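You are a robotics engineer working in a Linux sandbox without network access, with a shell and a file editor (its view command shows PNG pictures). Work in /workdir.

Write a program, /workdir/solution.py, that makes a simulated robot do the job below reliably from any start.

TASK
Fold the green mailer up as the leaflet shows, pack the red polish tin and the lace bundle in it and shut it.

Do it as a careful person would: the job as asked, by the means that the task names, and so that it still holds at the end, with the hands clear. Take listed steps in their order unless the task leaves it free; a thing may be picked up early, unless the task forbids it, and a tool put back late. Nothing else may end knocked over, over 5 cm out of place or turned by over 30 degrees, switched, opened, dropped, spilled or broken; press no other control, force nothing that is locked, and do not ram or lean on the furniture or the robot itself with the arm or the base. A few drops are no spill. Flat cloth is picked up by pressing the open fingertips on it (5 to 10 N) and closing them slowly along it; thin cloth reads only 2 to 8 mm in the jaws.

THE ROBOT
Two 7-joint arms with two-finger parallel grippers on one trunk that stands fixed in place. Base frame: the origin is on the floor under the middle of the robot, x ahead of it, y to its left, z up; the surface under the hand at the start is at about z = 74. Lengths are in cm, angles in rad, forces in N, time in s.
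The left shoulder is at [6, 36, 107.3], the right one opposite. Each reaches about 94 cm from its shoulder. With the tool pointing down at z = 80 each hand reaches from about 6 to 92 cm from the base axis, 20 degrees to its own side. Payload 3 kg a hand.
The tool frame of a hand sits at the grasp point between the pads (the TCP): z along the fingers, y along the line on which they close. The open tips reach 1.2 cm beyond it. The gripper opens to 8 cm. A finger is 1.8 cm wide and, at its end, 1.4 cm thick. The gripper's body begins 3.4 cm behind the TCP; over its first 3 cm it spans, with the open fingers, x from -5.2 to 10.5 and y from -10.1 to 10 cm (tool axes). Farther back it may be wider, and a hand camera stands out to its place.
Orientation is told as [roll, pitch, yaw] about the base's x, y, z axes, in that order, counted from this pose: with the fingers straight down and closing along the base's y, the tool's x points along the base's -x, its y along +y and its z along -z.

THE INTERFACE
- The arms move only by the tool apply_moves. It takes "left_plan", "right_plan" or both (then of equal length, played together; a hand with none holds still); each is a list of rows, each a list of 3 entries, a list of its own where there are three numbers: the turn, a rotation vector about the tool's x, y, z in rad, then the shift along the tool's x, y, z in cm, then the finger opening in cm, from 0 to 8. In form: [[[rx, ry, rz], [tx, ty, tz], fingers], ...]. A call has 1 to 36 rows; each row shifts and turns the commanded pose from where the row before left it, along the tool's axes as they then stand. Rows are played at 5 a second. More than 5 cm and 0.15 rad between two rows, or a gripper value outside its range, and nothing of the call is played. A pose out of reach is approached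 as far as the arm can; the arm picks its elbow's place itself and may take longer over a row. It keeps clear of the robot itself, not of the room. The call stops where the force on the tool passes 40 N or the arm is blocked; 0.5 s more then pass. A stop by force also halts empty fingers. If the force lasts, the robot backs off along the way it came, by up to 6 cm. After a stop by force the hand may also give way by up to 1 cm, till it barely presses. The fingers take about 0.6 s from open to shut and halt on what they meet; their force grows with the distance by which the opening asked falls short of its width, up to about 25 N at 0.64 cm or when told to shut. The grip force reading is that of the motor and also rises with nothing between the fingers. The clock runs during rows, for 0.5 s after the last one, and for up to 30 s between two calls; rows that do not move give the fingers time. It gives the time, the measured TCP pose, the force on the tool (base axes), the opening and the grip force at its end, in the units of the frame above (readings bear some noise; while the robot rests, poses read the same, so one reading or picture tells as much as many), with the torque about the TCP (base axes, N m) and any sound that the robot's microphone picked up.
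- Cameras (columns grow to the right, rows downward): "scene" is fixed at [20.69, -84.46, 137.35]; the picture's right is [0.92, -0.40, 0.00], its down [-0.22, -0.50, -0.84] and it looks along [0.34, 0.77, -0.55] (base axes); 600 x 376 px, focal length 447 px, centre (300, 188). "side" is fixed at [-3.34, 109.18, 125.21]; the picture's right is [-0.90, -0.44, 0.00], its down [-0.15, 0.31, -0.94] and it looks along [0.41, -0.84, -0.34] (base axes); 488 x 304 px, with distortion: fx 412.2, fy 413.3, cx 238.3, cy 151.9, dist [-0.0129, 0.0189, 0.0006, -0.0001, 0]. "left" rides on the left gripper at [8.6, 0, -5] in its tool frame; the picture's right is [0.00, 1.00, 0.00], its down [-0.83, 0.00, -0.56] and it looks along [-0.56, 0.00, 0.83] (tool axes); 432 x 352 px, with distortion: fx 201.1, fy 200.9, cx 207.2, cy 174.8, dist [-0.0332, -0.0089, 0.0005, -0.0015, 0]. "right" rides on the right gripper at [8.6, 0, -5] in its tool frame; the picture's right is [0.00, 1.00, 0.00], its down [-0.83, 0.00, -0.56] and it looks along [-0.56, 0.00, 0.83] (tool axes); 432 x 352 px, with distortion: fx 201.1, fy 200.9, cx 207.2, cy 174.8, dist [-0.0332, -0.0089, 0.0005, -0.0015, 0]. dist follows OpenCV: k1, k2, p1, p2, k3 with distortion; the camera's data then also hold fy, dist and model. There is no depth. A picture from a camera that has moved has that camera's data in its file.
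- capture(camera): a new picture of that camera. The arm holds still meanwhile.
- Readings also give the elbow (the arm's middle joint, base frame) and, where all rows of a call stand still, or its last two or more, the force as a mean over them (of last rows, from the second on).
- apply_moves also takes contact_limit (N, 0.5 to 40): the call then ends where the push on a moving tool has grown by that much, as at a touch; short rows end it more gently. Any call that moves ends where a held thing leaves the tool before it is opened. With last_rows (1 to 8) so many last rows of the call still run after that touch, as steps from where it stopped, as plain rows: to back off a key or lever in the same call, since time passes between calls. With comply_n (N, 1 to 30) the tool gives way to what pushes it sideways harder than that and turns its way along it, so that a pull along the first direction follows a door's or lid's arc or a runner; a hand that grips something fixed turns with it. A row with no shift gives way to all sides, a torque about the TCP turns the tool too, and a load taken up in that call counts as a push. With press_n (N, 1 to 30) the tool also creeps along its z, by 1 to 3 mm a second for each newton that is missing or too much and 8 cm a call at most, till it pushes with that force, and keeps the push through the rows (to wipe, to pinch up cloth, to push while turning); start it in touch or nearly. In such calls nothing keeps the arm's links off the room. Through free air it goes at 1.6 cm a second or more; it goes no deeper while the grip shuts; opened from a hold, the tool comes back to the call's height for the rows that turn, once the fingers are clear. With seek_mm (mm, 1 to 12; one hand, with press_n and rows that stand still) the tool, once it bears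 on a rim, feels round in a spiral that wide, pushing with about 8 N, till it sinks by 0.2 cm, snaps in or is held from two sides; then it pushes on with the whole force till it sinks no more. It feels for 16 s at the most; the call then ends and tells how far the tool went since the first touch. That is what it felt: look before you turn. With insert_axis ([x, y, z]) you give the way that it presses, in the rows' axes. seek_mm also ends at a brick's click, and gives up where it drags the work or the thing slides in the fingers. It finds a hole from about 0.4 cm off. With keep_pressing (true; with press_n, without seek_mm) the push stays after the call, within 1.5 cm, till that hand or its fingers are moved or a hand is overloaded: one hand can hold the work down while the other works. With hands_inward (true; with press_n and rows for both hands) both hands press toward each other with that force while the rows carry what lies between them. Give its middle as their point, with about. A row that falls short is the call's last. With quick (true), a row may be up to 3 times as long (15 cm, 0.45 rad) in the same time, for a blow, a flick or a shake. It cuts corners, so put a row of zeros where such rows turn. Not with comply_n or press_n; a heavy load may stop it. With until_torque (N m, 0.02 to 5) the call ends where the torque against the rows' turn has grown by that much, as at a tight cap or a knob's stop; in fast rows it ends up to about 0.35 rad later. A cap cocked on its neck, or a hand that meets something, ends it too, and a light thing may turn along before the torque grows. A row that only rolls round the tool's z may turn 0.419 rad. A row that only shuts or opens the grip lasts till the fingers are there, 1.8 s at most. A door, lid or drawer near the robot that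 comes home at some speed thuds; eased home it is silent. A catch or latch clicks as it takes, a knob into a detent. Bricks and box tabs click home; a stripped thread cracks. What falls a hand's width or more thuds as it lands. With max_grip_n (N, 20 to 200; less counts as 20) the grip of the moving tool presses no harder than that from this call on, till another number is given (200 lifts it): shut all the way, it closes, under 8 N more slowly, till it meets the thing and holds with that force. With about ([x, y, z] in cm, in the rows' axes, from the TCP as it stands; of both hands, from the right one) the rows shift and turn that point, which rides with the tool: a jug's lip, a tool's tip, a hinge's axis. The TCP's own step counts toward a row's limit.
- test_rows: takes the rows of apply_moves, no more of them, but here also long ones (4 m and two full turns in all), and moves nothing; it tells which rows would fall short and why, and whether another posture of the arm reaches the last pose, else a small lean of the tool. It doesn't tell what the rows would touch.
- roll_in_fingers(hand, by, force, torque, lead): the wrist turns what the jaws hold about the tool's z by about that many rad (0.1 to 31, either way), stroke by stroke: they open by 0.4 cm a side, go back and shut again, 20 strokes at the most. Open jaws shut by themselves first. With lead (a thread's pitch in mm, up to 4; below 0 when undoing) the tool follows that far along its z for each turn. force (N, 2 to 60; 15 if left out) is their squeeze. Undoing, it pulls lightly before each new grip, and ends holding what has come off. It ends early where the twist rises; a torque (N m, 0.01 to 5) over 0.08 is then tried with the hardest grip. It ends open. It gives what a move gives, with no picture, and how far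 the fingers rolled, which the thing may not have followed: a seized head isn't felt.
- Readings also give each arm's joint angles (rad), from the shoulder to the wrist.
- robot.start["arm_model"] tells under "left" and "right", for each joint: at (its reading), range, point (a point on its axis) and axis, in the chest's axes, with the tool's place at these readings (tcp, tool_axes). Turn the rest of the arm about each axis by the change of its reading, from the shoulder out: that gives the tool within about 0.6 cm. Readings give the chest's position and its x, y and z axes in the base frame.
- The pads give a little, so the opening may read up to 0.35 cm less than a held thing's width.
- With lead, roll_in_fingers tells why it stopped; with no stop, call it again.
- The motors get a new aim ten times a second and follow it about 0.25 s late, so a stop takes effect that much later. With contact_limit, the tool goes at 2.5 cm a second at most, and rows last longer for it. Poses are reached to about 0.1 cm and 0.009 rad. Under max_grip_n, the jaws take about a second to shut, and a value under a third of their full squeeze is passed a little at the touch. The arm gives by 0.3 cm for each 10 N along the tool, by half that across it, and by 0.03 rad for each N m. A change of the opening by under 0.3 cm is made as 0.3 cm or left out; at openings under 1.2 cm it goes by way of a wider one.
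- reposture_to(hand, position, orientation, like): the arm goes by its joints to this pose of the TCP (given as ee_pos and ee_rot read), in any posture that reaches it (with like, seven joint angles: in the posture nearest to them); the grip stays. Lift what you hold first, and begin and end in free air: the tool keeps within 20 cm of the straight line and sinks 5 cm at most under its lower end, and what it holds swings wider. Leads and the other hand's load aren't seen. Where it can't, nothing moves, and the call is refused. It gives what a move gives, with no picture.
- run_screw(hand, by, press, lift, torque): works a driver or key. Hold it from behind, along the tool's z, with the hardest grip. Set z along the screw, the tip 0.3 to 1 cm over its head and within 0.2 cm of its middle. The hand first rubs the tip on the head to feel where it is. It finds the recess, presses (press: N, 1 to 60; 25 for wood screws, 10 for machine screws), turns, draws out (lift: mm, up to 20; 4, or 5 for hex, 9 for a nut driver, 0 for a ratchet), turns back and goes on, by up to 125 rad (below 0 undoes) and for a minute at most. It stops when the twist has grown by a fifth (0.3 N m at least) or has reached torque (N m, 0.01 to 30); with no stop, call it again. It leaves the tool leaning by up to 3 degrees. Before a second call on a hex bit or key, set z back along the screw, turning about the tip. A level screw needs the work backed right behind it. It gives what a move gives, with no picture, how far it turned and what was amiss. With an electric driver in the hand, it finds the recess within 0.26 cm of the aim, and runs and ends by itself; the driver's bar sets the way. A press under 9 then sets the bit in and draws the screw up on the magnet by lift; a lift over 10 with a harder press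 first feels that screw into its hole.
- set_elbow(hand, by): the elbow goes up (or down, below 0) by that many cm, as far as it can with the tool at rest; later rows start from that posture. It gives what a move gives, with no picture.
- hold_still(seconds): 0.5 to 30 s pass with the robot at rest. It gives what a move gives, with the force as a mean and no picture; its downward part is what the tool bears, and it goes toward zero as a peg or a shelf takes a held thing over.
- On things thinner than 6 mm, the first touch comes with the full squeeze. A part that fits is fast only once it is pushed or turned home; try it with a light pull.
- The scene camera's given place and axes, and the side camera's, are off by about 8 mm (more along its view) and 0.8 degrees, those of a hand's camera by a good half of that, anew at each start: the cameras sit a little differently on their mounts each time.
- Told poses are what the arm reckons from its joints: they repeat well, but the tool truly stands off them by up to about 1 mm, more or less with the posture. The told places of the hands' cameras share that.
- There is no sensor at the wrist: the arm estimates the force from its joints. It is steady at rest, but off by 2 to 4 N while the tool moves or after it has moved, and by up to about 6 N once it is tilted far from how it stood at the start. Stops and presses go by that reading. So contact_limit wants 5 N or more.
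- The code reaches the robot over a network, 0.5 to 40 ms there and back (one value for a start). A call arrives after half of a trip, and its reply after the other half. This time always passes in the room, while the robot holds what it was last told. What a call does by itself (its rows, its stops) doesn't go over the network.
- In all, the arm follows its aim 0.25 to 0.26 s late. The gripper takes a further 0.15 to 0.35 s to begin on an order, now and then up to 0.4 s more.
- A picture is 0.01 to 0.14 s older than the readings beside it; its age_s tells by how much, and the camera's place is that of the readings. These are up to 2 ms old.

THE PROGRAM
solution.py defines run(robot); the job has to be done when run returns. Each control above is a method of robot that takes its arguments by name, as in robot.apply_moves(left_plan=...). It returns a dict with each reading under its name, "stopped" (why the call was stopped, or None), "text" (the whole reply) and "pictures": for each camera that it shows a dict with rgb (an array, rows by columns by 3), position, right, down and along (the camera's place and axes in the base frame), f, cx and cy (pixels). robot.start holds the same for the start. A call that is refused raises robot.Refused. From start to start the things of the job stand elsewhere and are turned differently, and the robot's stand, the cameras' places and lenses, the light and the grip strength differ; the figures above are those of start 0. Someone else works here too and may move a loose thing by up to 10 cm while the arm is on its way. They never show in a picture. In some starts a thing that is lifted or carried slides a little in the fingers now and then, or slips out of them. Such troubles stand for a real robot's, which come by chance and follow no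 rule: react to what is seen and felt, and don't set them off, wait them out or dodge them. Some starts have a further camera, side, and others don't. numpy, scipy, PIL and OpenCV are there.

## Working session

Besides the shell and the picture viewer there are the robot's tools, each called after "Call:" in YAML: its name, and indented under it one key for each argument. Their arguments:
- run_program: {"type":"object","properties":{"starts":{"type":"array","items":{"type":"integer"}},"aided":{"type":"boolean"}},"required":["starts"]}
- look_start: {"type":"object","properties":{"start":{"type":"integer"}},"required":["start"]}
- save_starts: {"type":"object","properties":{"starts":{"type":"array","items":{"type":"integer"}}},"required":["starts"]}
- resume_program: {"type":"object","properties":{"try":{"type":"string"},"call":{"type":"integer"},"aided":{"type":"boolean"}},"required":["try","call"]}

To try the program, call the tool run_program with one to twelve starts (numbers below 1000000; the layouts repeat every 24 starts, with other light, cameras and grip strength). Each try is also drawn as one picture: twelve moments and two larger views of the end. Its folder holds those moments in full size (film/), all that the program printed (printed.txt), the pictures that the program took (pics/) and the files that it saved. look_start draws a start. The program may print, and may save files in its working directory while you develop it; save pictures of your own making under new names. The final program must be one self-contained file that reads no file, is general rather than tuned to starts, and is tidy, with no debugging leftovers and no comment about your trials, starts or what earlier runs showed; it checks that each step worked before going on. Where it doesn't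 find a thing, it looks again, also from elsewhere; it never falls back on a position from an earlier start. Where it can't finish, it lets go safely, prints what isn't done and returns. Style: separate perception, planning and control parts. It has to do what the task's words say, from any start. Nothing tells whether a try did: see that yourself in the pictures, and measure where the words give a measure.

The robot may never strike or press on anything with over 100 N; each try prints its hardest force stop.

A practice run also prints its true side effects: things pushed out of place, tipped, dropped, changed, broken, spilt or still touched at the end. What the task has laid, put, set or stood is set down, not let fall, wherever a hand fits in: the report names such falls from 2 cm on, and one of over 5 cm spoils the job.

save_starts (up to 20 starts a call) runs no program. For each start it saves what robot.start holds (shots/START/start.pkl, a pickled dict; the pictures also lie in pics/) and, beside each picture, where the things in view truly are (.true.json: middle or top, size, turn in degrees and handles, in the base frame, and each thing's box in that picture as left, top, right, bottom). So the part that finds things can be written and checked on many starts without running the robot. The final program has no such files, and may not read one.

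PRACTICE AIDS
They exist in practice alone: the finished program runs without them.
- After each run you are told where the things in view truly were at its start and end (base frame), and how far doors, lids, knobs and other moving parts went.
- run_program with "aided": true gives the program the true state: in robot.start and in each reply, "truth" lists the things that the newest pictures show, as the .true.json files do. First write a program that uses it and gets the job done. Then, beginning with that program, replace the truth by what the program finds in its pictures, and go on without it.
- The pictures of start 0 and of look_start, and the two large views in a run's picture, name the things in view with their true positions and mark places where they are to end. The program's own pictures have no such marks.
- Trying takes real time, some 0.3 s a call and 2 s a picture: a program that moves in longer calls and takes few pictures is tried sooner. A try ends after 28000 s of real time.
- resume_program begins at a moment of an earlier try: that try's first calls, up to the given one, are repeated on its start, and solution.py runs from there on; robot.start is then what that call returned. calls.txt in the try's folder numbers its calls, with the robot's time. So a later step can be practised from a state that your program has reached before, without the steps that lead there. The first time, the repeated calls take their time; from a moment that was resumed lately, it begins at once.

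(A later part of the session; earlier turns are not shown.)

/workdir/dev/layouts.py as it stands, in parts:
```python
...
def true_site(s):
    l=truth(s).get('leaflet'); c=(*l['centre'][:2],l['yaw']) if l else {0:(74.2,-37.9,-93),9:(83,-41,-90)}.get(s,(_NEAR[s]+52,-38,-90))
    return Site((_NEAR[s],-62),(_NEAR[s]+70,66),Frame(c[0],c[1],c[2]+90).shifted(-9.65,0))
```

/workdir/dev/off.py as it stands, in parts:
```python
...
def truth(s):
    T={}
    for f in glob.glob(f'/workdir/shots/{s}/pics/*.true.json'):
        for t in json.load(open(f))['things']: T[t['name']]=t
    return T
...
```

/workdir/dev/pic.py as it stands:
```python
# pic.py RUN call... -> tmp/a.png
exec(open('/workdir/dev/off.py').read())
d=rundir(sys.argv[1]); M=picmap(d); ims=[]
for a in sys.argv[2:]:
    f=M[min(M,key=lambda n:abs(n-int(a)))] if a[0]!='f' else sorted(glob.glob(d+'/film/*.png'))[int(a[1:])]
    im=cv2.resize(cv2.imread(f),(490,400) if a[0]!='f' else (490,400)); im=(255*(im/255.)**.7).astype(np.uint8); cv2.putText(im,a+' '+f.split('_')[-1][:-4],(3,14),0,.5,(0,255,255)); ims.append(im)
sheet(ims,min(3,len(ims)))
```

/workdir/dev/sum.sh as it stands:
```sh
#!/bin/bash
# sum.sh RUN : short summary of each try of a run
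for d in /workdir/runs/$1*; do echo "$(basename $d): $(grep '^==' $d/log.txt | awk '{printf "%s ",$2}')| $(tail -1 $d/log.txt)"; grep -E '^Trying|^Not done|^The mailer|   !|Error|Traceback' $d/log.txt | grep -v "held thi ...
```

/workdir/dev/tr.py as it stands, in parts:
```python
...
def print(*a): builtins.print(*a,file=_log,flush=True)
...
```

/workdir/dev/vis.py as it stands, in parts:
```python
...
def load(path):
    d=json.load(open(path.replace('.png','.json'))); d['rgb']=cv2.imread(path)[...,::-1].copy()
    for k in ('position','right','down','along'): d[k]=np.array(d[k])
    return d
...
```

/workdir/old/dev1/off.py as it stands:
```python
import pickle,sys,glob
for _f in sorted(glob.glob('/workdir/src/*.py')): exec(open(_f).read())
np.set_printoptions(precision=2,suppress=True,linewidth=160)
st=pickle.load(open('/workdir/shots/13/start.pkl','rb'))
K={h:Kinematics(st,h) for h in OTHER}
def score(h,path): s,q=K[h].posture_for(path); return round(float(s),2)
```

Call:
run_program:
  starts: [16,7,21,4,1,11]
  aided: true

```text
start 16: the program ran to its end; ended at 264 s after 170 calls; force stops 0; side effects: none; picture: runs/087_start16/film.png
truly, at the start (base frame, cm): green mailer middle [44.8, 4.0, 74.1], turned -105.0 degrees; red polish tin middle [38.6, 31.1, 75.0], turned -117.0 degrees; green mailer inside top [45.2, 3.9, 74.3], turned -105.0 degrees; lace bundle middle [30.0, -27.7, 74.8], turned -136.0 degrees; green mailer left inner wall middle [49.9, 23.3, 74.1], turned to 0.0 degrees (shut 90.0, open 0.0); green mailer left wall top middle [49.0, 19.9, 74.1], turned to 0.0 degrees (shut 90.0, open 0.0); green mailer left back ear middle [56.3, 13.4, 74.1], turned to 0.0 degrees (shut 90.0, open 0.0); green mailer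 left outer wall middle [48.1, 16.6, 74.1], turned to -0.0 degrees (shut 90.0, open 0.0); leaflet middle [65.7, -38.3, 87.3], turned -72.0 degrees; green mailer left lid wing middle [64.5, 10.2, 74.1], turned to 0.0 degrees (shut 90.0, open 0.0); green mailer left front ear middle [39.5, 17.8, 74.1], turned to -0.0 degrees (shut 90.0, open 0.0); green mailer back wall middle [53.3, 1.7, 74.1], turned to -0.0 degrees (shut 90.0, open 0.0); green mailer right lid wing middle [58.8, -11.1, 74.1], turned to 0.0 degrees (shut 90.0, open 0.0); green mailer lid middle [61.7, -0.5, 74.1], turned to -0.0 degrees (shut 90.0, open 0.0); green mailer right back ear middle [50.1, -9.8, 74.1], turned to 0.0 degrees (shut 90.0, open 0.0); green mailer front wall middle [36.3, 6.3, 74.1], turned to 0.0 degrees (shut 90.0, open 0.0)
truly, at the end (base frame, cm): green mailer middle [54.8, 28.1, 77.2], turned -79.0 degrees; red polish tin middle [37.2, 54.1, 75.0], turned -117.0 degrees; green mailer inside top [55.2, 28.1, 77.2], turned -79.0 degrees; lace bundle middle [39.7, -45.5, 74.8], turned -136.0 degrees; green mailer left front ear middle [45.4, 38.5, 82.0], turned to 0.9 degrees (shut 90.0, open 0.0); green mailer front wall middle [47.5, 26.7, 82.0], turned to 1.3 degrees (shut 90.0, open 0.0); green mailer left wall top middle [51.7, 44.3, 77.3], turned to 0.1 degrees (shut 90.0, open 0.0); green mailer left outer wall middle [52.3, 40.8, 77.3], turned to 0.3 degrees (shut 90.0, open 0.0); green mailer left inner wall middle [51.0, 47.6, 77.3], turned to -0.0 degrees (shut 90.0, open 0.0); green mailer left back ear middle [60.1, 41.3, 74.2], turned to 0.3 degrees (shut 90.0, open 0.0); green mailer right front ear middle [49.9, 14.9, 82.0], turned to 0.5 degrees (shut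 90.0, open 0.0); green mailer back wall middle [62.5, 29.6, 74.2], turned to 32.2 degrees (shut 90.0, open 0.0); green mailer left lid wing middle [69.0, 42.0, 74.2], turned to 0.2 degrees (shut 90.0, open 0.0); leaflet middle [65.8, -38.3, 87.3], turned -73.0 degrees; green mailer right outer wall middle [57.2, 15.3, 77.3], turned to 0.2 degrees (shut 90.0, open 0.0)
truly, parts that move: green mailer left inner wall turns from 90 (shut) to 0 (open) degrees: 0 at the start, 0 to 0 on the way, -0 at the end; green mailer left wall top turns from 90 (shut) to 0 (open) degrees: 0 at the start, 0 to 0.1 on the way, 0.1 at the end; green mailer left back ear turns from 90 (shut) to 0 (open) degrees: 0 at the start, 0 to 0.3 on the way, 0.3 at the end; green mailer left outer wall turns from 90 (shut) to 0 (open) degrees: -0 at the start, -0 to 0.6 on the way, 0.3 at the end; green mailer left lid wing turns from 90 (shut) to 0 (open) degrees: 0 at the start, 0 to 0.2 on the way, 0.2 at the end; green mailer left front ear turns from 90 (shut) to 0 (open) degrees: -0 at the start, -0 to 0.9 on the way, 0.9 at the end; green mailer back wall turns from 90 (shut) to 0 (open) degrees: -0 at the start, -0.3 to 81 on the way, 32.2 at the end; green mailer right lid wing turns from 90 (shut) to 0 (open) degrees: 0 at the start, 0 to 0 on the way, 0 at the end

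start 7: the program ran to its end; ended at 1055 s after 641 calls; force stops 0; side effects: none; picture: runs/087_start7/film.png
truly, at the start (base frame, cm): green mailer middle [51.4, -6.1, 74.1], turned -106.0 degrees; red polish tin middle [32.7, 30.9, 75.0], turned -167.0 degrees; green mailer inside top [51.8, -6.3, 74.3], turned -106.0 degrees; lace bundle middle [31.3, -23.5, 74.8], turned -19.0 degrees; leaflet middle [72.3, -48.1, 87.3], turned -106.0 degrees; green mailer left inner wall middle [57.0, 13.0, 74.1], turned to 0.0 degrees (shut 90.0, open 0.0); green mailer right lid wing middle [65.1, -21.6, 74.1], turned to 0.0 degrees (shut 90.0, open 0.0); green mailer left wall top middle [56.0, 9.7, 74.1], turned to 0.0 degrees (shut 90.0, open 0.0); green mailer right back ear middle [56.4, -20.1, 74.1], turned to 0.0 degrees (shut 90.0, open 0.0); green mailer left outer wall middle [55.0, 6.3, 74.1], turned to -0.0 degrees (shut 90.0, open 0.0); green mailer left front ear middle [46.4, 7.8, 74.1], turned to -0.0 degrees (shut 90.0, open 0.0); green mailer right inner wall middle [45.9, -25.3, 74.1], turned to 0.0 degrees (shut 90.0, open 0.0); green mailer right wall top middle [46.8, -22.0, 74.1], turned to 0.0 degrees (shut 90.0, open 0.0); green mailer right outer wall middle [47.8, -18.6, 74.1], turned to -0.0 degrees (shut 90.0, open 0.0); green mailer left back ear middle [63.1, 3.0, 74.1], turned to 0.0 degrees (shut 90.0, open 0.0); green mailer lid middle [68.2, -11.0, 74.1], turned to -0.0 degrees (shut 90.0, open 0.0)
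truly, at the end (base frame, cm): green mailer middle [50.2, 11.3, 74.1], turned -93.0 degrees; red polish tin middle [48.7, 14.8, 75.3], turned -82.0 degrees; green mailer inside top [50.6, 11.3, 74.3], turned -93.0 degrees; lace bundle middle [50.4, 8.6, 75.1], turned -154.0 degrees; green mailer left wall top middle [50.7, 20.8, 80.5], turned to 86.5 degrees (shut 90.0, open 0.0); green mailer left front ear middle [47.5, 21.0, 77.2], turned to 89.5 degrees (shut 90.0, open 0.0); green mailer left outer wall middle [50.7, 21.2, 77.3], turned to 89.6 degrees (shut 90.0, open 0.0); green mailer left lid wing middle [50.7, 19.8, 77.9], turned to 94.1 degrees (shut 90.0, open 0.0); green mailer left inner wall middle [50.7, 20.4, 77.4], turned to 92.9 degrees (shut 90.0, open 0.0); green mailer left back ear middle [53.8, 20.7, 77.1], turned to 89.5 degrees (shut 90.0, open 0.0); green mailer lid middle [50.3, 11.3, 80.2], turned to 91.2 degrees (shut 90.0, open 0.0); leaflet middle [72.3, -48.1, 87.3], turned -106.0 degrees; green mailer front wall middle [44.5, 11.6, 77.3], turned to 89.2 degrees (shut 90.0, open 0.0); green mailer tuck flap middle [44.8, 11.6, 77.2], turned to 88.4 degrees (shut 90.0, open 0.0)
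truly, parts that move: green mailer left inner wall turns from 90 (shut) to 0 (open) degrees: 0 at the start, 0 to 123.7 on the way, 92.9 at the end; green mailer right lid wing turns from 90 (shut) to 0 (open) degrees: 0 at the start, 0 to 172 on the way, 92.1 at the end; green mailer left wall top turns from 90 (shut) to 0 (open) degrees: 0 at the start, -0.1 to 89.5 on the way, 86.5 at the end; green mailer right back ear turns from 90 (shut) to 0 (open) degrees: 0 at the start, -55.2 to 158.6 on the way, 89.5 at the end; green mailer left outer wall turns from 90 (shut) to 0 (open) degrees: -0 at the start, -1.2 to 90.5 on the way, 89.6 at the end; green mailer left front ear turns from 90 (shut) to 0 (open) degrees: -0 at the start, -0 to 165.8 on the way, 89.5 at the end; green mailer right inner wall turns from 90 (shut) to 0 (open) degrees: 0 at the start, 0 to 132.1 on the way, 92.8 at the end; green mailer right wall top turns from 90 (shut) to 0 (open) degrees: 0 at the start, -0.9 to 90.1 on the way, 86.6 at the end

start 21: the program ran to its end; ended at 755 s after 414 calls; force stops 1, the hardest at 40 N; side effects: none; picture: runs/087_start21/film.png
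truly, at the start (base frame, cm): green mailer middle [55.3, 9.7, 74.1], turned 63.0 degrees; red polish tin middle [62.4, 41.3, 75.0], turned -95.0 degrees; green mailer inside top [54.9, 9.9, 74.3], turned 63.0 degrees; lace bundle middle [36.3, -34.9, 74.8], turned 18.0 degrees; green mailer left front ear middle [57.6, -4.9, 74.1], turned to -0.0 degrees (shut 90.0, open 0.0); green mailer left inner wall middle [46.2, -8.0, 74.1], turned to 0.0 degrees (shut 90.0, open 0.0); green mailer left wall top middle [47.8, -4.9, 74.1], turned to 0.0 degrees (shut 90.0, open 0.0); green mailer left outer wall middle [49.4, -1.8, 74.1], turned to -0.0 degrees (shut 90.0, open 0.0); leaflet middle [74.1, -35.2, 87.3], turned -81.0 degrees; green mailer front wall middle [63.1, 5.8, 74.1], turned to 0.0 degrees (shut 90.0, open 0.0); green mailer left back ear middle [42.1, 3.0, 74.1], turned to 0.0 degrees (shut 90.0, open 0.0); green mailer right inner wall middle [64.4, 27.5, 74.1], turned to 0.0 degrees (shut 90.0, open 0.0); green mailer right back ear middle [53.0, 24.4, 74.1], turned to 0.0 degrees (shut 90.0, open 0.0); green mailer right wall top middle [62.8, 24.4, 74.1], turned to 0.0 degrees (shut 90.0, open 0.0); green mailer right lid wing middle [44.8, 27.5, 74.1], turned to 0.0 degrees (shut 90.0, open 0.0); green mailer right outer wall middle [61.2, 21.3, 74.1], turned to -0.0 degrees (shut 90.0, open 0.0)
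truly, at the end (base frame, cm): green mailer middle [47.1, 7.9, 74.1], turned -93.0 degrees; red polish tin middle [63.9, 47.9, 75.0], turned -95.0 degrees; green mailer inside top [47.5, 7.9, 74.3], turned -93.0 degrees; lace bundle middle [36.3, -34.9, 74.8], turned 18.0 degrees; green mailer left lid wing middle [53.4, 18.6, 86.0], turned to 0.3 degrees (shut 90.0, open 0.0); green mailer tuck flap middle [52.8, 7.6, 94.2], turned to 0.9 degrees (shut 90.0, open 0.0); green mailer left wall top middle [47.6, 17.4, 80.5], turned to 88.5 degrees (shut 90.0, open 0.0); green mailer right lid wing middle [52.2, -3.4, 86.0], turned to 0.6 degrees (shut 90.0, open 0.0); green mailer left outer wall middle [47.6, 17.8, 77.3], turned to 89.6 degrees (shut 90.0, open 0.0); green mailer left front ear middle [44.5, 17.6, 77.2], turned to 89.5 degrees (shut 90.0, open 0.0); green mailer left inner wall middle [47.6, 17.0, 77.4], turned to 90.8 degrees (shut 90.0, open 0.0); green mailer left back ear middle [50.8, 17.3, 77.2], turned to 89.5 degrees (shut 90.0, open 0.0); green mailer lid middle [52.8, 7.6, 85.9], turned to -0.0 degrees (shut 90.0, open 0.0); green mailer right inner wall middle [46.0, -11.9, 75.3], turned to 9.0 degrees (shut 90.0, open 0.0); leaflet middle [74.1, -35.2, 87.3], turned -81.0 degrees; green mailer right wall top middle [46.2, -8.5, 74.5], turned to 2.8 degrees (shut 90.0, open 0.0)
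truly, parts that move: green mailer left front ear turns from 90 (shut) to 0 (open) degrees: -0 at the start, -0 to 163.1 on the way, 89.5 at the end; green mailer left inner wall turns from 90 (shut) to 0 (open) degrees: 0 at the start, -0.1 to 123.1 on the way, 90.8 at the end; green mailer left wall top turns from 90 (shut) to 0 (open) degrees: 0 at the start, -0.1 to 89.7 on the way, 88.5 at the end; green mailer left outer wall turns from 90 (shut) to 0 (open) degrees: -0 at the start, -1.7 to 90.5 on the way, 89.6 at the end; green mailer front wall turns from 90 (shut) to 0 (open) degrees: 0 at the start, 0 to 89.9 on the way, 89.8 at the end; green mailer left back ear turns from 90 (shut) to 0 (open) degrees: 0 at the start, -64.8 to 151.5 on the way, 89.5 at the end; green mailer right inner wall turns from 90 (shut) to 0 (open) degrees: 0 at the start, 0 to 50.4 on the way, 9 at the end; green mailer right back ear turns from 90 (shut) to 0 (open) degrees: 0 at the start, -64.8 to 163.6 on the way, 89.3 at the end

start 4: the program ran to its end; ended at 861 s after 571 calls; force stops 1, the hardest at 40 N; side effects: none; picture: runs/087_start4/film.png
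truly, at the start (base frame, cm): green mailer middle [58.8, 7.1, 74.1], turned -69.0 degrees; red polish tin middle [69.5, 38.4, 75.0], turned 158.0 degrees; green mailer inside top [59.1, 7.3, 74.3], turned -69.0 degrees; lace bundle middle [57.2, -29.5, 74.8], turned -106.0 degrees; green mailer right inner wall middle [65.7, -11.5, 74.1], turned to 0.0 degrees (shut 90.0, open 0.0); green mailer right wall top middle [64.5, -8.3, 74.1], turned to 0.0 degrees (shut 90.0, open 0.0); green mailer right front ear middle [54.9, -7.1, 74.1], turned to -0.0 degrees (shut 90.0, open 0.0); green mailer right outer wall middle [63.3, -5.0, 74.1], turned to -0.0 degrees (shut 90.0, open 0.0); green mailer right back ear middle [71.1, -1.1, 74.1], turned to 0.0 degrees (shut 90.0, open 0.0); leaflet middle [93.4, -29.8, 87.3], turned -100.0 degrees; green mailer front wall middle [50.5, 4.1, 74.1], turned to 0.0 degrees (shut 90.0, open 0.0); green mailer right lid wing middle [79.0, 2.9, 74.1], turned to 0.0 degrees (shut 90.0, open 0.0); green mailer back wall middle [67.0, 10.2, 74.1], turned to -0.0 degrees (shut 90.0, open 0.0)
truly, at the end (base frame, cm): green mailer middle [60.1, 28.6, 74.1], turned -98.0 degrees; red polish tin middle [69.7, 38.7, 75.0], turned 155.0 degrees; green mailer inside top [60.5, 28.5, 74.3], turned -98.0 degrees; lace bundle middle [57.7, 15.0, 74.8], turned -155.0 degrees; green mailer tuck flap middle [65.7, 27.8, 94.2], turned to 0.9 degrees (shut 90.0, open 0.0); green mailer left lid wing middle [67.3, 38.7, 86.0], turned to 0.0 degrees (shut 90.0, open 0.0); green mailer left wall top middle [61.4, 38.0, 80.5], turned to 88.4 degrees (shut 90.0, open 0.0); green mailer lid middle [65.7, 27.8, 85.9], turned to 0.1 degrees (shut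 90.0, open 0.0); green mailer left front ear middle [58.3, 38.4, 77.2], turned to 89.5 degrees (shut 90.0, open 0.0); green mailer front wall middle [54.5, 29.4, 77.3], turned to 89.9 degrees (shut 90.0, open 0.0); green mailer left inner wall middle [61.4, 37.6, 77.4], turned to 91.0 degrees (shut 90.0, open 0.0); green mailer left outer wall middle [61.5, 38.3, 77.3], turned to 89.6 degrees (shut 90.0, open 0.0); green mailer left back ear middle [64.6, 37.5, 77.2], turned to 89.5 degrees (shut 90.0, open 0.0); green mailer right lid wing middle [64.1, 16.9, 86.0], turned to 0.4 degrees (shut 90.0, open 0.0); green mailer right wall top middle [58.7, 19.2, 80.5], turned to 87.5 degrees (shut 90.0, open 0.0); green mailer back wall middle [65.7, 27.8, 77.3], turned to 89.7 degrees (shut 90.0, open 0.0)
truly, parts that move: green mailer right inner wall turns from 90 (shut) to 0 (open) degrees: 0 at the start, 0 to 132.2 on the way, 91.8 at the end; green mailer right wall top turns from 90 (shut) to 0 (open) degrees: 0 at the start, -0.4 to 90.1 on the way, 87.5 at the end; green mailer right front ear turns from 90 (shut) to 0 (open) degrees: -0 at the start, -1.9 to 162 on the way, 89.5 at the end; green mailer right outer wall turns from 90 (shut) to 0 (open) degrees: -0 at the start, -3.8 to 90.5 on the way, 89.6 at the end; green mailer right back ear turns from 90 (shut) to 0 (open) degrees: 0 at the start, -68.7 to 159.5 on the way, 89.5 at the end; green mailer front wall turns from 90 (shut) to 0 (open) degrees: 0 at the start, 0 to 90 on the way, 89.9 at the end; green mailer right lid wing turns from 90 (shut) to 0 (open) degrees: 0 at the start, 0 to 0.4 on the way, 0.4 at the end; green mailer back wall turns from 90 (shut) to 0 (open) degrees: -0 at the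 start, -0.4 to 160.8 on the way, 89.7 at the end

start 1: the program ran to its end; ended at 213 s after 160 calls; force stops 0; side effects: none; picture: runs/087_start1/film.png
truly, at the start (base frame, cm): green mailer middle [36.1, 15.2, 74.1], turned -101.0 degrees; red polish tin middle [46.0, 44.6, 75.0], turned 148.0 degrees; green mailer inside top [36.5, 15.2, 74.3], turned -101.0 degrees; lace bundle middle [31.0, -27.7, 74.8], turned -114.0 degrees; green mailer right lid wing middle [51.2, 1.2, 74.1], turned to 0.0 degrees (shut 90.0, open 0.0); green mailer right back ear middle [42.4, 1.8, 74.1], turned to 0.0 degrees (shut 90.0, open 0.0); green mailer lid middle [53.2, 12.0, 74.1], turned to -0.0 degrees (shut 90.0, open 0.0); green mailer tuck flap middle [61.4, 10.5, 74.1], turned to -0.0 degrees (shut 90.0, open 0.0); green mailer left inner wall middle [39.8, 34.8, 74.1], turned to 0.0 degrees (shut 90.0, open 0.0); green mailer back wall middle [44.8, 13.6, 74.1], turned to -0.0 degrees (shut 90.0, open 0.0); green mailer left back ear middle [46.8, 25.4, 74.1], turned to 0.0 degrees (shut 90.0, open 0.0); green mailer left wall top middle [39.1, 31.4, 74.1], turned to 0.0 degrees (shut 90.0, open 0.0); green mailer right wall top middle [33.1, -1.0, 74.1], turned to 0.0 degrees (shut 90.0, open 0.0); green mailer right outer wall middle [33.7, 2.5, 74.1], turned to -0.0 degrees (shut 90.0, open 0.0); green mailer right inner wall middle [32.4, -4.3, 74.1], turned to 0.0 degrees (shut 90.0, open 0.0); green mailer left lid wing middle [55.3, 22.8, 74.1], turned to 0.0 degrees (shut 90.0, open 0.0)
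truly, at the end (base frame, cm): green mailer middle [36.1, 15.2, 74.1], turned -101.0 degrees; red polish tin middle [46.0, 44.6, 75.0], turned 148.0 degrees; green mailer inside top [36.5, 15.2, 74.3], turned -101.0 degrees; lace bundle middle [31.0, -27.7, 74.8], turned -114.0 degrees; green mailer left inner wall middle [39.8, 34.8, 74.1], turned to 0.0 degrees (shut 90.0, open 0.0); green mailer left wall top middle [39.1, 31.4, 74.1], turned to 0.0 degrees (shut 90.0, open 0.0); green mailer left outer wall middle [38.5, 28.0, 74.1], turned to -0.0 degrees (shut 90.0, open 0.0); green mailer left back ear middle [46.8, 25.4, 74.1], turned to 0.0 degrees (shut 90.0, open 0.0); leaflet middle [75.2, -22.0, 87.3], turned -86.0 degrees; green mailer left lid wing middle [55.3, 22.8, 74.1], turned to 0.0 degrees (shut 90.0, open 0.0); green mailer left front ear middle [29.8, 28.6, 74.1], turned to -0.0 degrees (shut 90.0, open 0.0)
truly, parts that move: green mailer right lid wing turns from 90 (shut) to 0 (open) degrees: 0 at the start, 0 to 0 on the way, 0 at the end; green mailer right back ear turns from 90 (shut) to 0 (open) degrees: 0 at the start, 0 to 0 on the way, 0 at the end; green mailer lid turns from 90 (shut) to 0 (open) degrees: -0 at the start, -0 to -0 on the way, -0 at the end; green mailer tuck flap turns from 90 (shut) to 0 (open) degrees: -0 at the start, -0 to -0 on the way, -0 at the end; green mailer left inner wall turns from 90 (shut) to 0 (open) degrees: 0 at the start, 0 to 0 on the way, 0 at the end; green mailer back wall turns from 90 (shut) to 0 (open) degrees: -0 at the start, -0 to -0 on the way, -0 at the end; green mailer left back ear turns from 90 (shut) to 0 (open) degrees: 0 at the start, 0 to 0 on the way, 0 at the end; green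 mailer left wall top turns from 90 (shut) to 0 (open) degrees: 0 at the start, 0 to 0 on the way, 0 at the end

start 11: the program ran to its end; ended at 413 s after 233 calls; force stops 0; side effects: none; picture: runs/087_start11/film.png
truly, at the start (base frame, cm): green mailer middle [62.7, 10.0, 74.1], turned 175.0 degrees; red polish tin middle [46.9, 38.6, 75.0], turned -107.0 degrees; green mailer inside top [62.7, 9.6, 74.3], turned 175.0 degrees; lace bundle middle [63.5, -34.2, 74.8], turned 172.0 degrees; green mailer tuck flap middle [60.5, -15.7, 74.1], turned to -0.0 degrees (shut 90.0, open 0.0); green mailer lid middle [61.2, -7.4, 74.1], turned to -0.0 degrees (shut 90.0, open 0.0); green mailer left lid wing middle [72.2, -8.4, 74.1], turned to 0.0 degrees (shut 90.0, open 0.0); leaflet middle [86.5, -22.2, 87.3], turned -96.0 degrees; green mailer right front ear middle [51.5, 19.6, 74.1], turned to -0.0 degrees (shut 90.0, open 0.0); green mailer right lid wing middle [50.2, -6.5, 74.1], turned to 0.0 degrees (shut 90.0, open 0.0); green mailer back wall middle [61.9, 1.2, 74.1], turned to -0.0 degrees (shut 90.0, open 0.0); green mailer left back ear middle [73.9, 0.3, 74.1], turned to 0.0 degrees (shut 90.0, open 0.0); green mailer front wall middle [63.5, 18.7, 74.1], turned to 0.0 degrees (shut 90.0, open 0.0); green mailer right back ear middle [50.0, 2.4, 74.1], turned to 0.0 degrees (shut 90.0, open 0.0); green mailer right wall top middle [46.3, 11.4, 74.1], turned to 0.0 degrees (shut 90.0, open 0.0); green mailer right outer wall middle [49.8, 11.1, 74.1], turned to -0.0 degrees (shut 90.0, open 0.0)
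truly, at the end (base frame, cm): green mailer middle [48.3, 6.9, 74.2], turned -59.0 degrees; red polish tin middle [45.9, 54.0, 75.0], turned -107.0 degrees; green mailer inside top [48.6, 7.2, 74.3], turned -59.0 degrees; lace bundle middle [63.5, -34.2, 74.8], turned 172.0 degrees; green mailer left lid wing middle [55.9, 24.6, 80.3], turned to 0.1 degrees (shut 90.0, open 0.0); green mailer left back ear middle [49.0, 21.5, 75.7], turned to 0.2 degrees (shut 90.0, open 0.0); green mailer tuck flap middle [67.7, 18.8, 84.6], turned to 1.3 degrees (shut 90.0, open 0.0); green mailer left inner wall middle [37.9, 23.9, 74.2], turned to -0.1 degrees (shut 90.0, open 0.0); green mailer right front ear middle [48.2, -7.2, 76.6], turned to 0.3 degrees (shut 90.0, open 0.0); green mailer left wall top middle [39.6, 21.0, 74.2], turned to -0.1 degrees (shut 90.0, open 0.0); green mailer lid middle [61.7, 15.2, 80.3], turned to -0.2 degrees (shut 90.0, open 0.0); green mailer left outer wall middle [41.5, 18.0, 74.2], turned to 0.3 degrees (shut 90.0, open 0.0); green mailer right inner wall middle [58.6, -10.0, 75.2], turned to 11.8 degrees (shut 90.0, open 0.0); green mailer right wall top middle [56.9, -7.1, 74.4], turned to -0.8 degrees (shut 90.0, open 0.0)
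truly, parts that move: green mailer tuck flap turns from 90 (shut) to 0 (open) degrees: -0 at the start, -0 to 4.2 on the way, 1.3 at the end; green mailer lid turns from 90 (shut) to 0 (open) degrees: -0 at the start, -0.2 to 10.7 on the way, -0.2 at the end; green mailer left lid wing turns from 90 (shut) to 0 (open) degrees: 0 at the start, 0 to 0.2 on the way, 0.1 at the end; green mailer right front ear turns from 90 (shut) to 0 (open) degrees: -0 at the start, -1.6 to 1.3 on the way, 0.3 at the end; green mailer right lid wing turns from 90 (shut) to 0 (open) degrees: 0 at the start, 0 to 1 on the way, 1 at the end; green mailer back wall turns from 90 (shut) to 0 (open) degrees: -0 at the start, -0.4 to 80.5 on the way, 31.3 at the end; green mailer left back ear turns from 90 (shut) to 0 (open) degrees: 0 at the start, 0 to 0.2 on the way, 0.2 at the end; green mailer front wall turns from 90 (shut) to 0 (open) degrees: 0 at the start, 0 to 59.5 on the way, 53.7 at the end
```

```bash
cd /workdir; dev/sum.sh 087
```

```text
087_start1: 0 54 106 | end 160 t213 peak3
    Trying to find the things: there is no room on the table for the work.
    Trying to find the things: there is no room on the table for the work.
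    Trying to find the things: there is no room on the table for the work.
    Not done: find the things, break the back crease, raise the front wall, raise the back wall, fold the left ears in, lock the left 
087_start11: 0 52 165 183 201 216 | end 233 t413 peak16
    Trying to raise the back wall: the left hand cannot reach its work.
    Trying to raise the back wall: the left hand cannot reach its work.
    Trying to raise the back wall: the left hand cannot reach its work.
    Not done: raise the back wall, fold the left ears in, lock the left wall, fold the right ears in, lock the right wall, pack the la
087_start16: 0 50 146 154 161 | end 170 t264 peak3
    Trying to raise the front wall: the left hand cannot reach its work.
    Trying to raise the front wall: the mailer does not look as it should.
    Trying to raise the front wall: the mailer does not look as it should.
    Not done: raise the front wall, raise the back wall, fold the left ears in, lock the left wall, fold the right ears in, lock the r
087_start21: 0 51 160 180 218 259 327 370 390 | end 414 t755 peak5
       ! 100  4 (right hand):  at 40 N 
       ! 112 left hand out of reach, approached as far as the arm can
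    Trying to fold the right ears in: it did not hold.
    Trying to fold the right ears in: it did not hold.
    Trying to fold the right ears in: it did not hold.
    Not done: fold the right ears in, lock the right wall, pack the lace bundle, pack the tin, fold the tuck flap, fold the left wing,
087_start4: 0 56 138 158 197 236 304 347 407 446 506 | end 571 t861 peak3
       ! 111  4 (left hand):  at 40 N 
    Trying to pack the lace bundle: it did not hold.
       ! 469  5 (left hand): the force on the tool changed by as much as was asked; the commanded pose now li
       ! 480  6 (left hand): the force on the tool changed by as much as was asked; the commanded pose now li
       ! 491  5 (left hand): the force on the tool changed by as much as was asked; the commanded pose now li
       ! 502  5 (left hand): the force on the tool changed by as much as was asked; the commanded pose now li
    Trying to pack the lace bundle: the lace bundle could not be gripped.
       ! 521  6 (left hand): the force on the tool changed by as much as was asked; the commanded pose now li
       ! 532  5 (left hand): the force on the tool changed by as much as was asked; the commanded pose now li
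       ! 543  6 (left hand): the force on the tool changed by as much as was asked; the commanded pose now li
       ! 554  5 (left hand): the force on the tool changed by as much as was asked; the commanded pose now li
       ! 565  5 (left hand): the force on the tool changed by as much as was asked; the commanded pose now li
    Trying to pack the lace bundle: the lace bundle could not be gripped.
    Not done: pack the lace bundle, pack the tin, fold the tuck flap, fold the left wing, fold the right wing, shut the lid
087_start7: 0 52 127 145 183 224 291 333 379 454 515 551 575 588 616 | end 641 t1056 peak20
    Trying to lock the right wall: it did not hold.
    The mailer is folded, packed and shut.
```

```bash
cd /workdir && export OMP_NUM_THREADS=1 && cat > tmp/t.py <<'E'
exec(open('/workdir/dev/off.py').read()); exec(open('/workdir/dev/layouts.py').read())
for s in (1,11,16,21,4,7):
    R=pickle.load(open(f'/workdir/runs/087_start{s}/rec.pkl','rb')); t=true_site(s)
    print(s,[np.round(x,1) for x in R[-1]['site']],'true',t.low,t.high,t.leaflet.origin,t.leaflet.heading)
E
python3 tmp/t.py; cat dev/layouts.py; grep -E "site|see" runs/087_start11/log.txt | cut -c1-170; grep -E "site|see" runs/087_start16/log.txt | cut -c1-170
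```

```text
1 [array([ 22. , -59.5]), array([91.5, 76. ]), array([ 65.3, -22.5,   4. ])] true [ 21. -62.] [91. 66.] [ 63.35 -38.    74.  ] 0.0
11 [array([ 37. , -64.5]), array([101.5,  74.5]), array([ 76.7, -22.4,  -5.6])] true [ 36.5 -62. ] [106.5  66. ] [ 76.9  -21.19  74.  ] -6.0
16 [array([ 22.5, -69. ]), array([92. , 69.5]), array([ 57.1, -40. ,  14.4])] true [ 21. -62.] [91. 66.] [ 56.52 -41.28  74.  ] 18.0
21 [array([ 27., -64.]), array([97. , 74.5]), array([ 64.4, -36.8,   8.9])] true [ 27.5 -62. ] [97.5 66. ] [ 64.57 -36.71  74.  ] 9.0
4 [array([ 42. , -59.5]), array([102.5,  78. ]), array([ 84. , -28. ,  -9.7])] true [ 42. -62.] [112.  66.] [ 83.9  -28.12  74.  ] -10.0
7 [array([ 22., -71.]), array([91.5, 64.5]), array([ 62.9, -45.3, -15.9])] true [ 21.5 -62. ] [91.5 66. ] [ 63.02 -45.44  74.  ] -16.0
_NEAR=[26,21,23.5,20,42,27.5,32.5,21.5,21,26.5,23.5,36.5,27.5,30,37.5,37.5,21,26,26,25,35,27.5,36,25]
def true_site(s):
    l=truth(s).get('leaflet'); c=(*l['centre'][:2],l['yaw']) if l else {0:(74.2,-37.9,-93),9:(83,-41,-90)}.get(s,(_NEAR[s]+52,-38,-90))
    return Site((_NEAR[s],-62),(_NEAR[s]+70,66),Frame(c[0],c[1],c[2]+90).shifted(-9.65,0))
  site [ 37.  -64.5] [101.5  74.5] (76.7,-22.4,-6) (48.0,7.0,32) (48.0,7.0,22) (48.0,7.0,37) (53.0,8.0,2) (53.0,8.0,7) (53.0,8.0,7) (50.0,8.0,-3)
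  59 see 0.04,-0.00,-0.2 w0.00  |  | (62.7,10.0,-95) 
  91 see -0.06,-0.30,0.4 w0.00  |  | (62.7,10.0,-95)  L[ 0  0 -2]/5.54 R[0 1 0]/7.99
  97 see -0.12,-0.38,0.6 w0.00  |  | (62.7,10.0,-95)  L[-1 -4 12]/5.54 R[0 1 0]/7.99
  121 see -0.10,-0.02,0.0 w0.01 row-7 | row=5 | (53.7,15.9,17) 
  132 see -0.19,-0.24,0.4 w0.00 row-6 | riw=20 | (53.7,15.9,17)  L[-1 -1  2]/5.54 R[ 2  1 -2]/7.97
  138 see -0.17,-0.44,0.4 w0.00 row-5 |  | (53.7,15.9,17)  L[ 0  2 14]/5.54 R[ 1  1 -2]/7.97
  150 see -0.02,-0.01,0.0 w0.01  | riw=38 rwt=11 | (48.1,6.9,32)  R[ 2  0 -2]/0.29
  165 see -0.06,0.08,0.2 w0.00  | riw=42 rwt=7 bw=33 | (48.1,6.9,32)  R[0 0 0]/0.29
  168 see -0.05,0.10,0.1 w0.01  |  | (48.1,6.9,32)  R[1 0 0]/0.29
  183 see -0.02,0.08,-0.2 w0.01  | riw=28 rwt=2 row=2 | (48.3,7.1,33)  R[ 1 -1 -1]/4.99
  186 see -0.07,0.12,-0.2 w0.01  |  | (48.3,7.1,33)  R[ 2 -2 -1]/4.99
  197 see -0.02,0.06,-0.1 w0.01  | riw=4 rwt=-5 fw=54 | (48.3,7.3,33)  R[-5 -1 15]/7.01
  204 see -0.01,0.06,-0.1 w0.01  |  | (48.3,7.1,32) 
  212 see -0.04,0.04,0.1 w0.01  |  | (48.3,7.1,32)  R[-4 -3 15]/6.98
  219 see -0.04,0.09,-0.2 w0.01  |  | (48.3,7.0,32) 
  227 see -0.02,0.07,-0.1 w0.01  |  | (48.3,7.1,32)  R[-5  1 16]/6.98
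  site [ 22.5 -69. ] [92.  69.5] (57.1,-40.0,14) (39.0,4.0,17) (54.0,28.0,12) (45.0,13.0,32) (53.0,8.0,2) (50.0,26.0,-3) (53.0,8.0,2) (53.0,29.0,-3)
  55 see 0.08,0.10,-0.0 w0.01  |  | (44.8,4.0,-15) 
  108 see -0.04,0.13,-0.1 w0.00  |  | (44.8,4.0,-15)  L[0 0 0]/5.62 R[-2 -1  1]/8.00
  113 see -0.07,0.03,0.1 w0.00  |  | (44.8,4.0,-15)  L[-4  1 13]/5.62 R[-2 -1  1]/8.00
  131 see -0.00,-0.00,0.2 w0.00  | riw=24 rwt=25 row=6 | (39.2,3.8,17)  R[-4 -1  1]/0.27
  146 see 0.11,0.09,0.3 w0.00  | riw=34 rwt=16 bw=33 | (39.2,3.9,17)  R[ 1  2 -2]/0.27
  150 see 0.15,0.12,0.2 w0.00  |  | (54.0,27.8,12)  R[ 1  2 -1]/0.27
  159 see -0.65,0.64,0.0 w0.47 liw+27 row+7 | row=0 | (54.8,28.1,11) tilt33
  166 see -0.60,0.68,0.3 w0.46 liw+28 row+9 |  | (54.8,28.1,11) tilt33
```

```bash
cd /workdir && sed -n '/== 327/,$p' runs/087_start21/log.txt | cut -c1-200; grep -A2 "! 112" runs/087_start21/log.txt | cut -c1-330; echo; sed -n '/== 347/,/== 506/p' runs/087_start4/log.txt | cut -c1-150 | head -40; echo; sed -n '/== 333/,/== 454/p' runs/087_start7/log.txt | cut -c1-170
```

```text
== 327 fold the right ears in t588 peak29
  334 see 0.06,0.06,-0.1 w0.00  | low=90 lbe=90 | (53.0,8.0,-2) 
  343 see 0.03,0.01,0.1 w0.00  |  | (47.1,8.0,-3)  L[1 1 0]/0.28
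  370 see 0.02,0.03,-0.2 w0.00 rfe-89 | rfe=84 rbe=83 | (47.1,7.9,-3)  L[ 0  2 -2]/0.28
Trying to fold the right ears in: it did not hold.
== 370 fold the right ears in t672 peak6
  373 see 0.02,0.01,-0.1 w0.00 rfe-89 |  | (47.1,7.9,-3)  L[ 0  2 -2]/0.28
  390 see 0.03,0.04,0.0 w0.00 rfe-92 rbe-7 | rfe=87 rbe=87 | (47.1,7.9,-3)  L[0 2 0]/0.28
Trying to fold the right ears in: it did not hold.
== 390 fold the right ears in t710 peak5
  393 see 0.04,0.06,-0.1 w0.00 rfe-92 rbe-7 |  | (47.1,7.9,-3)  L[ 0  2 -1]/0.28
  410 see 0.01,0.04,-0.2 w0.00 rfe-94 rbe-10 | rbe=89 | (47.1,7.9,-3)  L[-1  1  0]/0.28
Trying to fold the right ears in: it did not hold.
Not done: fold the right ears in, lock the right wall, pack the lace bundle, pack the tin, fold the tuck flap, fold the left wing, fold the right wing, shut the lid
end 414 t755 peak5
   ! 112 left hand out of reach, approached as far as the arm can
     at [ 51.8  -12.46  85.93] z [-0.26  0.51 -0.82] x [0.89 0.45 0.  ] goal [ 51.92 -12.47 105.88] q [ 0.5   1.32  0.97  0.74 -0.95  1.99 -1.57] other [ 46.93 -26.33 112.55] row 2 (row 2: the arm would meet the other arm; short by 3.9 cm and 0.0 rad)
     T left hand would fall short: row 1 (row 1: the arm would meet the other arm; short by 20.0 cm and 0.0 rad; no clear posture reaches the last pose from here; it does with the tool turned by [-0.471, -0.244, 0.0] rad about the base axes)

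== 347 lock the right wall t594 peak4
  350 see -0.09,-0.12,0.1 w0.01  |  | (56.0,8.0,2)  L[ 1 -1 -2]/0.29
   ! 366 stopped in row 2 (right hand): the held thing left the tool; the commanded pose is now the measured one
   ~ 399 heard: click, click
  407 see -0.04,-0.13,-0.1 w0.02  | rfe=90 riw=90 rwt=89 | (56.0,7.9,2)  L[ 1 -1 -1]/0.29
== 407 pack the lace bundle t690 peak31
  415 see -0.10,-0.04,0.3 w0.00  | rbe=90 | (56.0,7.9,2) 
  contents (0, 0) 0
  425 lace (58.1,-35.7,-106) z0.8 err [-0.21 -0.38] 0
  431 lace (50.7,-16.9,-148) z7.5 err None
  434 see -0.08,-0.09,0.2 w0.00  | row=90 | (57.5,18.2,-4)  R[ 2  2 -1]/2.33
  446 see -0.06,-0.04,0.4 w0.00  |  | (60.0,28.8,-8) 
  contents (0, 0) 0
Trying to pack the lace bundle: it did not hold.
== 446 pack the lace bundle t748 peak7
  452 see -0.16,-0.02,0.5 w0.00  |  | (60.0,28.8,-8) 
  contents (0, 0) 0
  456 lace (57.7,15.0,-155) z0.8 err None
  458 lace (57.7,15.0,-155) z0.8 err [0.08 0.51] -1
   ! 469 stopped in row 5 (left hand): the force on the tool changed by as much as was asked; the commanded pose now li
   ! 480 stopped in row 6 (left hand): the force on the tool changed by as much as was asked; the commanded pose now li
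   ! 491 stopped in row 5 (left hand): the force on the tool changed by as much as was asked; the commanded pose now li
   ! 502 stopped in row 5 (left hand): the force on the tool changed by as much as was asked; the commanded pose now li
Trying to pack the lace bundle: the lace bundle could not be gripped.
== 506 pack the lace bundle t807 peak4

== 333 lock the right wall t568 peak5
  336 see -0.10,-0.02,-0.1 w0.00  |  | (52.6,7.9,2)  L[ 0 -1  1]/0.29
   ! 364 stopped in row 1 (right hand): the held thing left the tool; the commanded pose is now the measured one
   ~ 370 heard: click, click
  379 see 0.04,-0.09,-0.2 w0.00 rfe-7 riw-15 rwt-71 | rfe=90 riw=90 rwt=89 | (52.5,7.9,2)  L[0 0 1]/0.29
Trying to lock the right wall: it did not hold.
== 379 lock the right wall t643 peak28
  382 see 0.01,0.03,0.2 w0.01 rfe-7 riw-15 rwt-71 |  | (52.5,7.9,2)  L[0 0 1]/0.29
  454 see 0.04,-0.17,0.3 w0.01  |  | (52.5,7.9,2)  L[-1 -1  1]/0.29
== 454 pack the lace bundle t740 peak29
```

```bash
cd /workdir && export OMP_NUM_THREADS=1 && python3 dev/pic.py 087_start4 425 431 434 445 458 && awk '$1>=425 && $1<=440' runs/087_start4/detail.txt | cut -c1-150; sed -n 30,60p dev/off.py; python3 - <<'E'
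exec(open('/workdir/dev/off.py').read())
print([s for s in range(24) if 'leaflet' not in truth(s)])
E
```

```text
426 pick:1843/pack R*(-0.7,-46.9,1.6)F[2 1 0]/2.30  box0.1,0.0,-1  
427 carry:1858/pack R*(-0.6,-46.9,4.7)F[ 0  2 -1]/2.33  box0.1,0.0,-1  
428 carry:1858/pack R*(-0.6,-46.9,4.7)F[ 0  2 -1]/2.33  box0.1,0.0,-1  
429 carry:1858/pack R*(-9.0,-26.1,4.7)F[ 2  0 -1]/2.33  box0.1,0.0,-0  
430 carry:1858/pack R*(-9.0,-26.1,9.7)F[ 2  1 -1]/2.33  box0.1,0.0,-0  
432 carry:1858/pack R*(-6.4,-4.7,9.8)F[ 2  2 -1]/2.33  box2.1,10.3,-6  
435 carry:1858/pack R*(-6.2,-4.7,9.8)F[1 0 0]/2.33 rwt=88 box1.7,10.3,-6  
436 carry:1858/pack R*(-2.2,-4.7,9.0)F[2 1 0]/2.33  box1.8,10.7,-4  
437 set_down:1866/pack R*(-2.4,-4.7,3.7)F[-3  0  6]/2.30  box1.8,10.8,-5  
438 set_down:1869/pack R*(-2.3,-4.8,11.5)F[3 0 1]/3.10  box1.8,10.8,-5  
439 park:1358/release R(-2.3,-4.8,11.5)F[2 0 1]/3.10  box1.8,10.8,-5  
440 release:1503/let_go R*(-2.3,-4.8,15.9)F[ 1  0 -1]/3.79  box1.8,10.8,-5  
def sheet(ims,n=3,out='/workdir/tmp/a.png'):
    ims=list(ims); ims+=[ims[0]*0]*(-len(ims)%n); cv2.imwrite(out,np.vstack([np.hstack(ims[i:i+n]) for i in range(0,len(ims),n)]))
def rundir(r): return sorted(glob.glob('/workdir/runs/%s*'%r))[-1]
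def picmap(d):
    """call number -> picture file"""
    caps=[int(l.split()[0]) for l in open(d+'/calls.txt') if 'capture' in l]
    fs=sorted((f for f in glob.glob(d+'/pics/*.png') if not f.split('/')[-1].startswith('000_')),key=lambda f:int(f.split('/')[-1].split('_')[0]))
    return dict(zip(caps[::-1],fs[::-1]))
def replay(d,r,M=None):
    """Eyes and pictures as they were for a record"""
    M=M or picmap(d); E=Eyes(None)
    for h,(m,w) in r['cams'].items(): E.cameras[h].mount,E.cameras[h].wood=m,w
    E.box=Frame(*r['box']); E.angles=dict(r['angles']); E.moved=set(r['moved']); E.site=Site(*r['site'][:2],Frame(*r['site'][2]))
    P=[loadpic(M[n],E.cameras[h],o) for n,h,o in r['pics']]
    for p,t in zip(P,r['pics']): p.name='%d %s'%t[:2]
    return E,P
def records(d): return pickle.load(open(d+'/rec.pkl','rb'))
[0, 1, 5, 6, 9, 12, 14, 18, 20, 22, 23]
```

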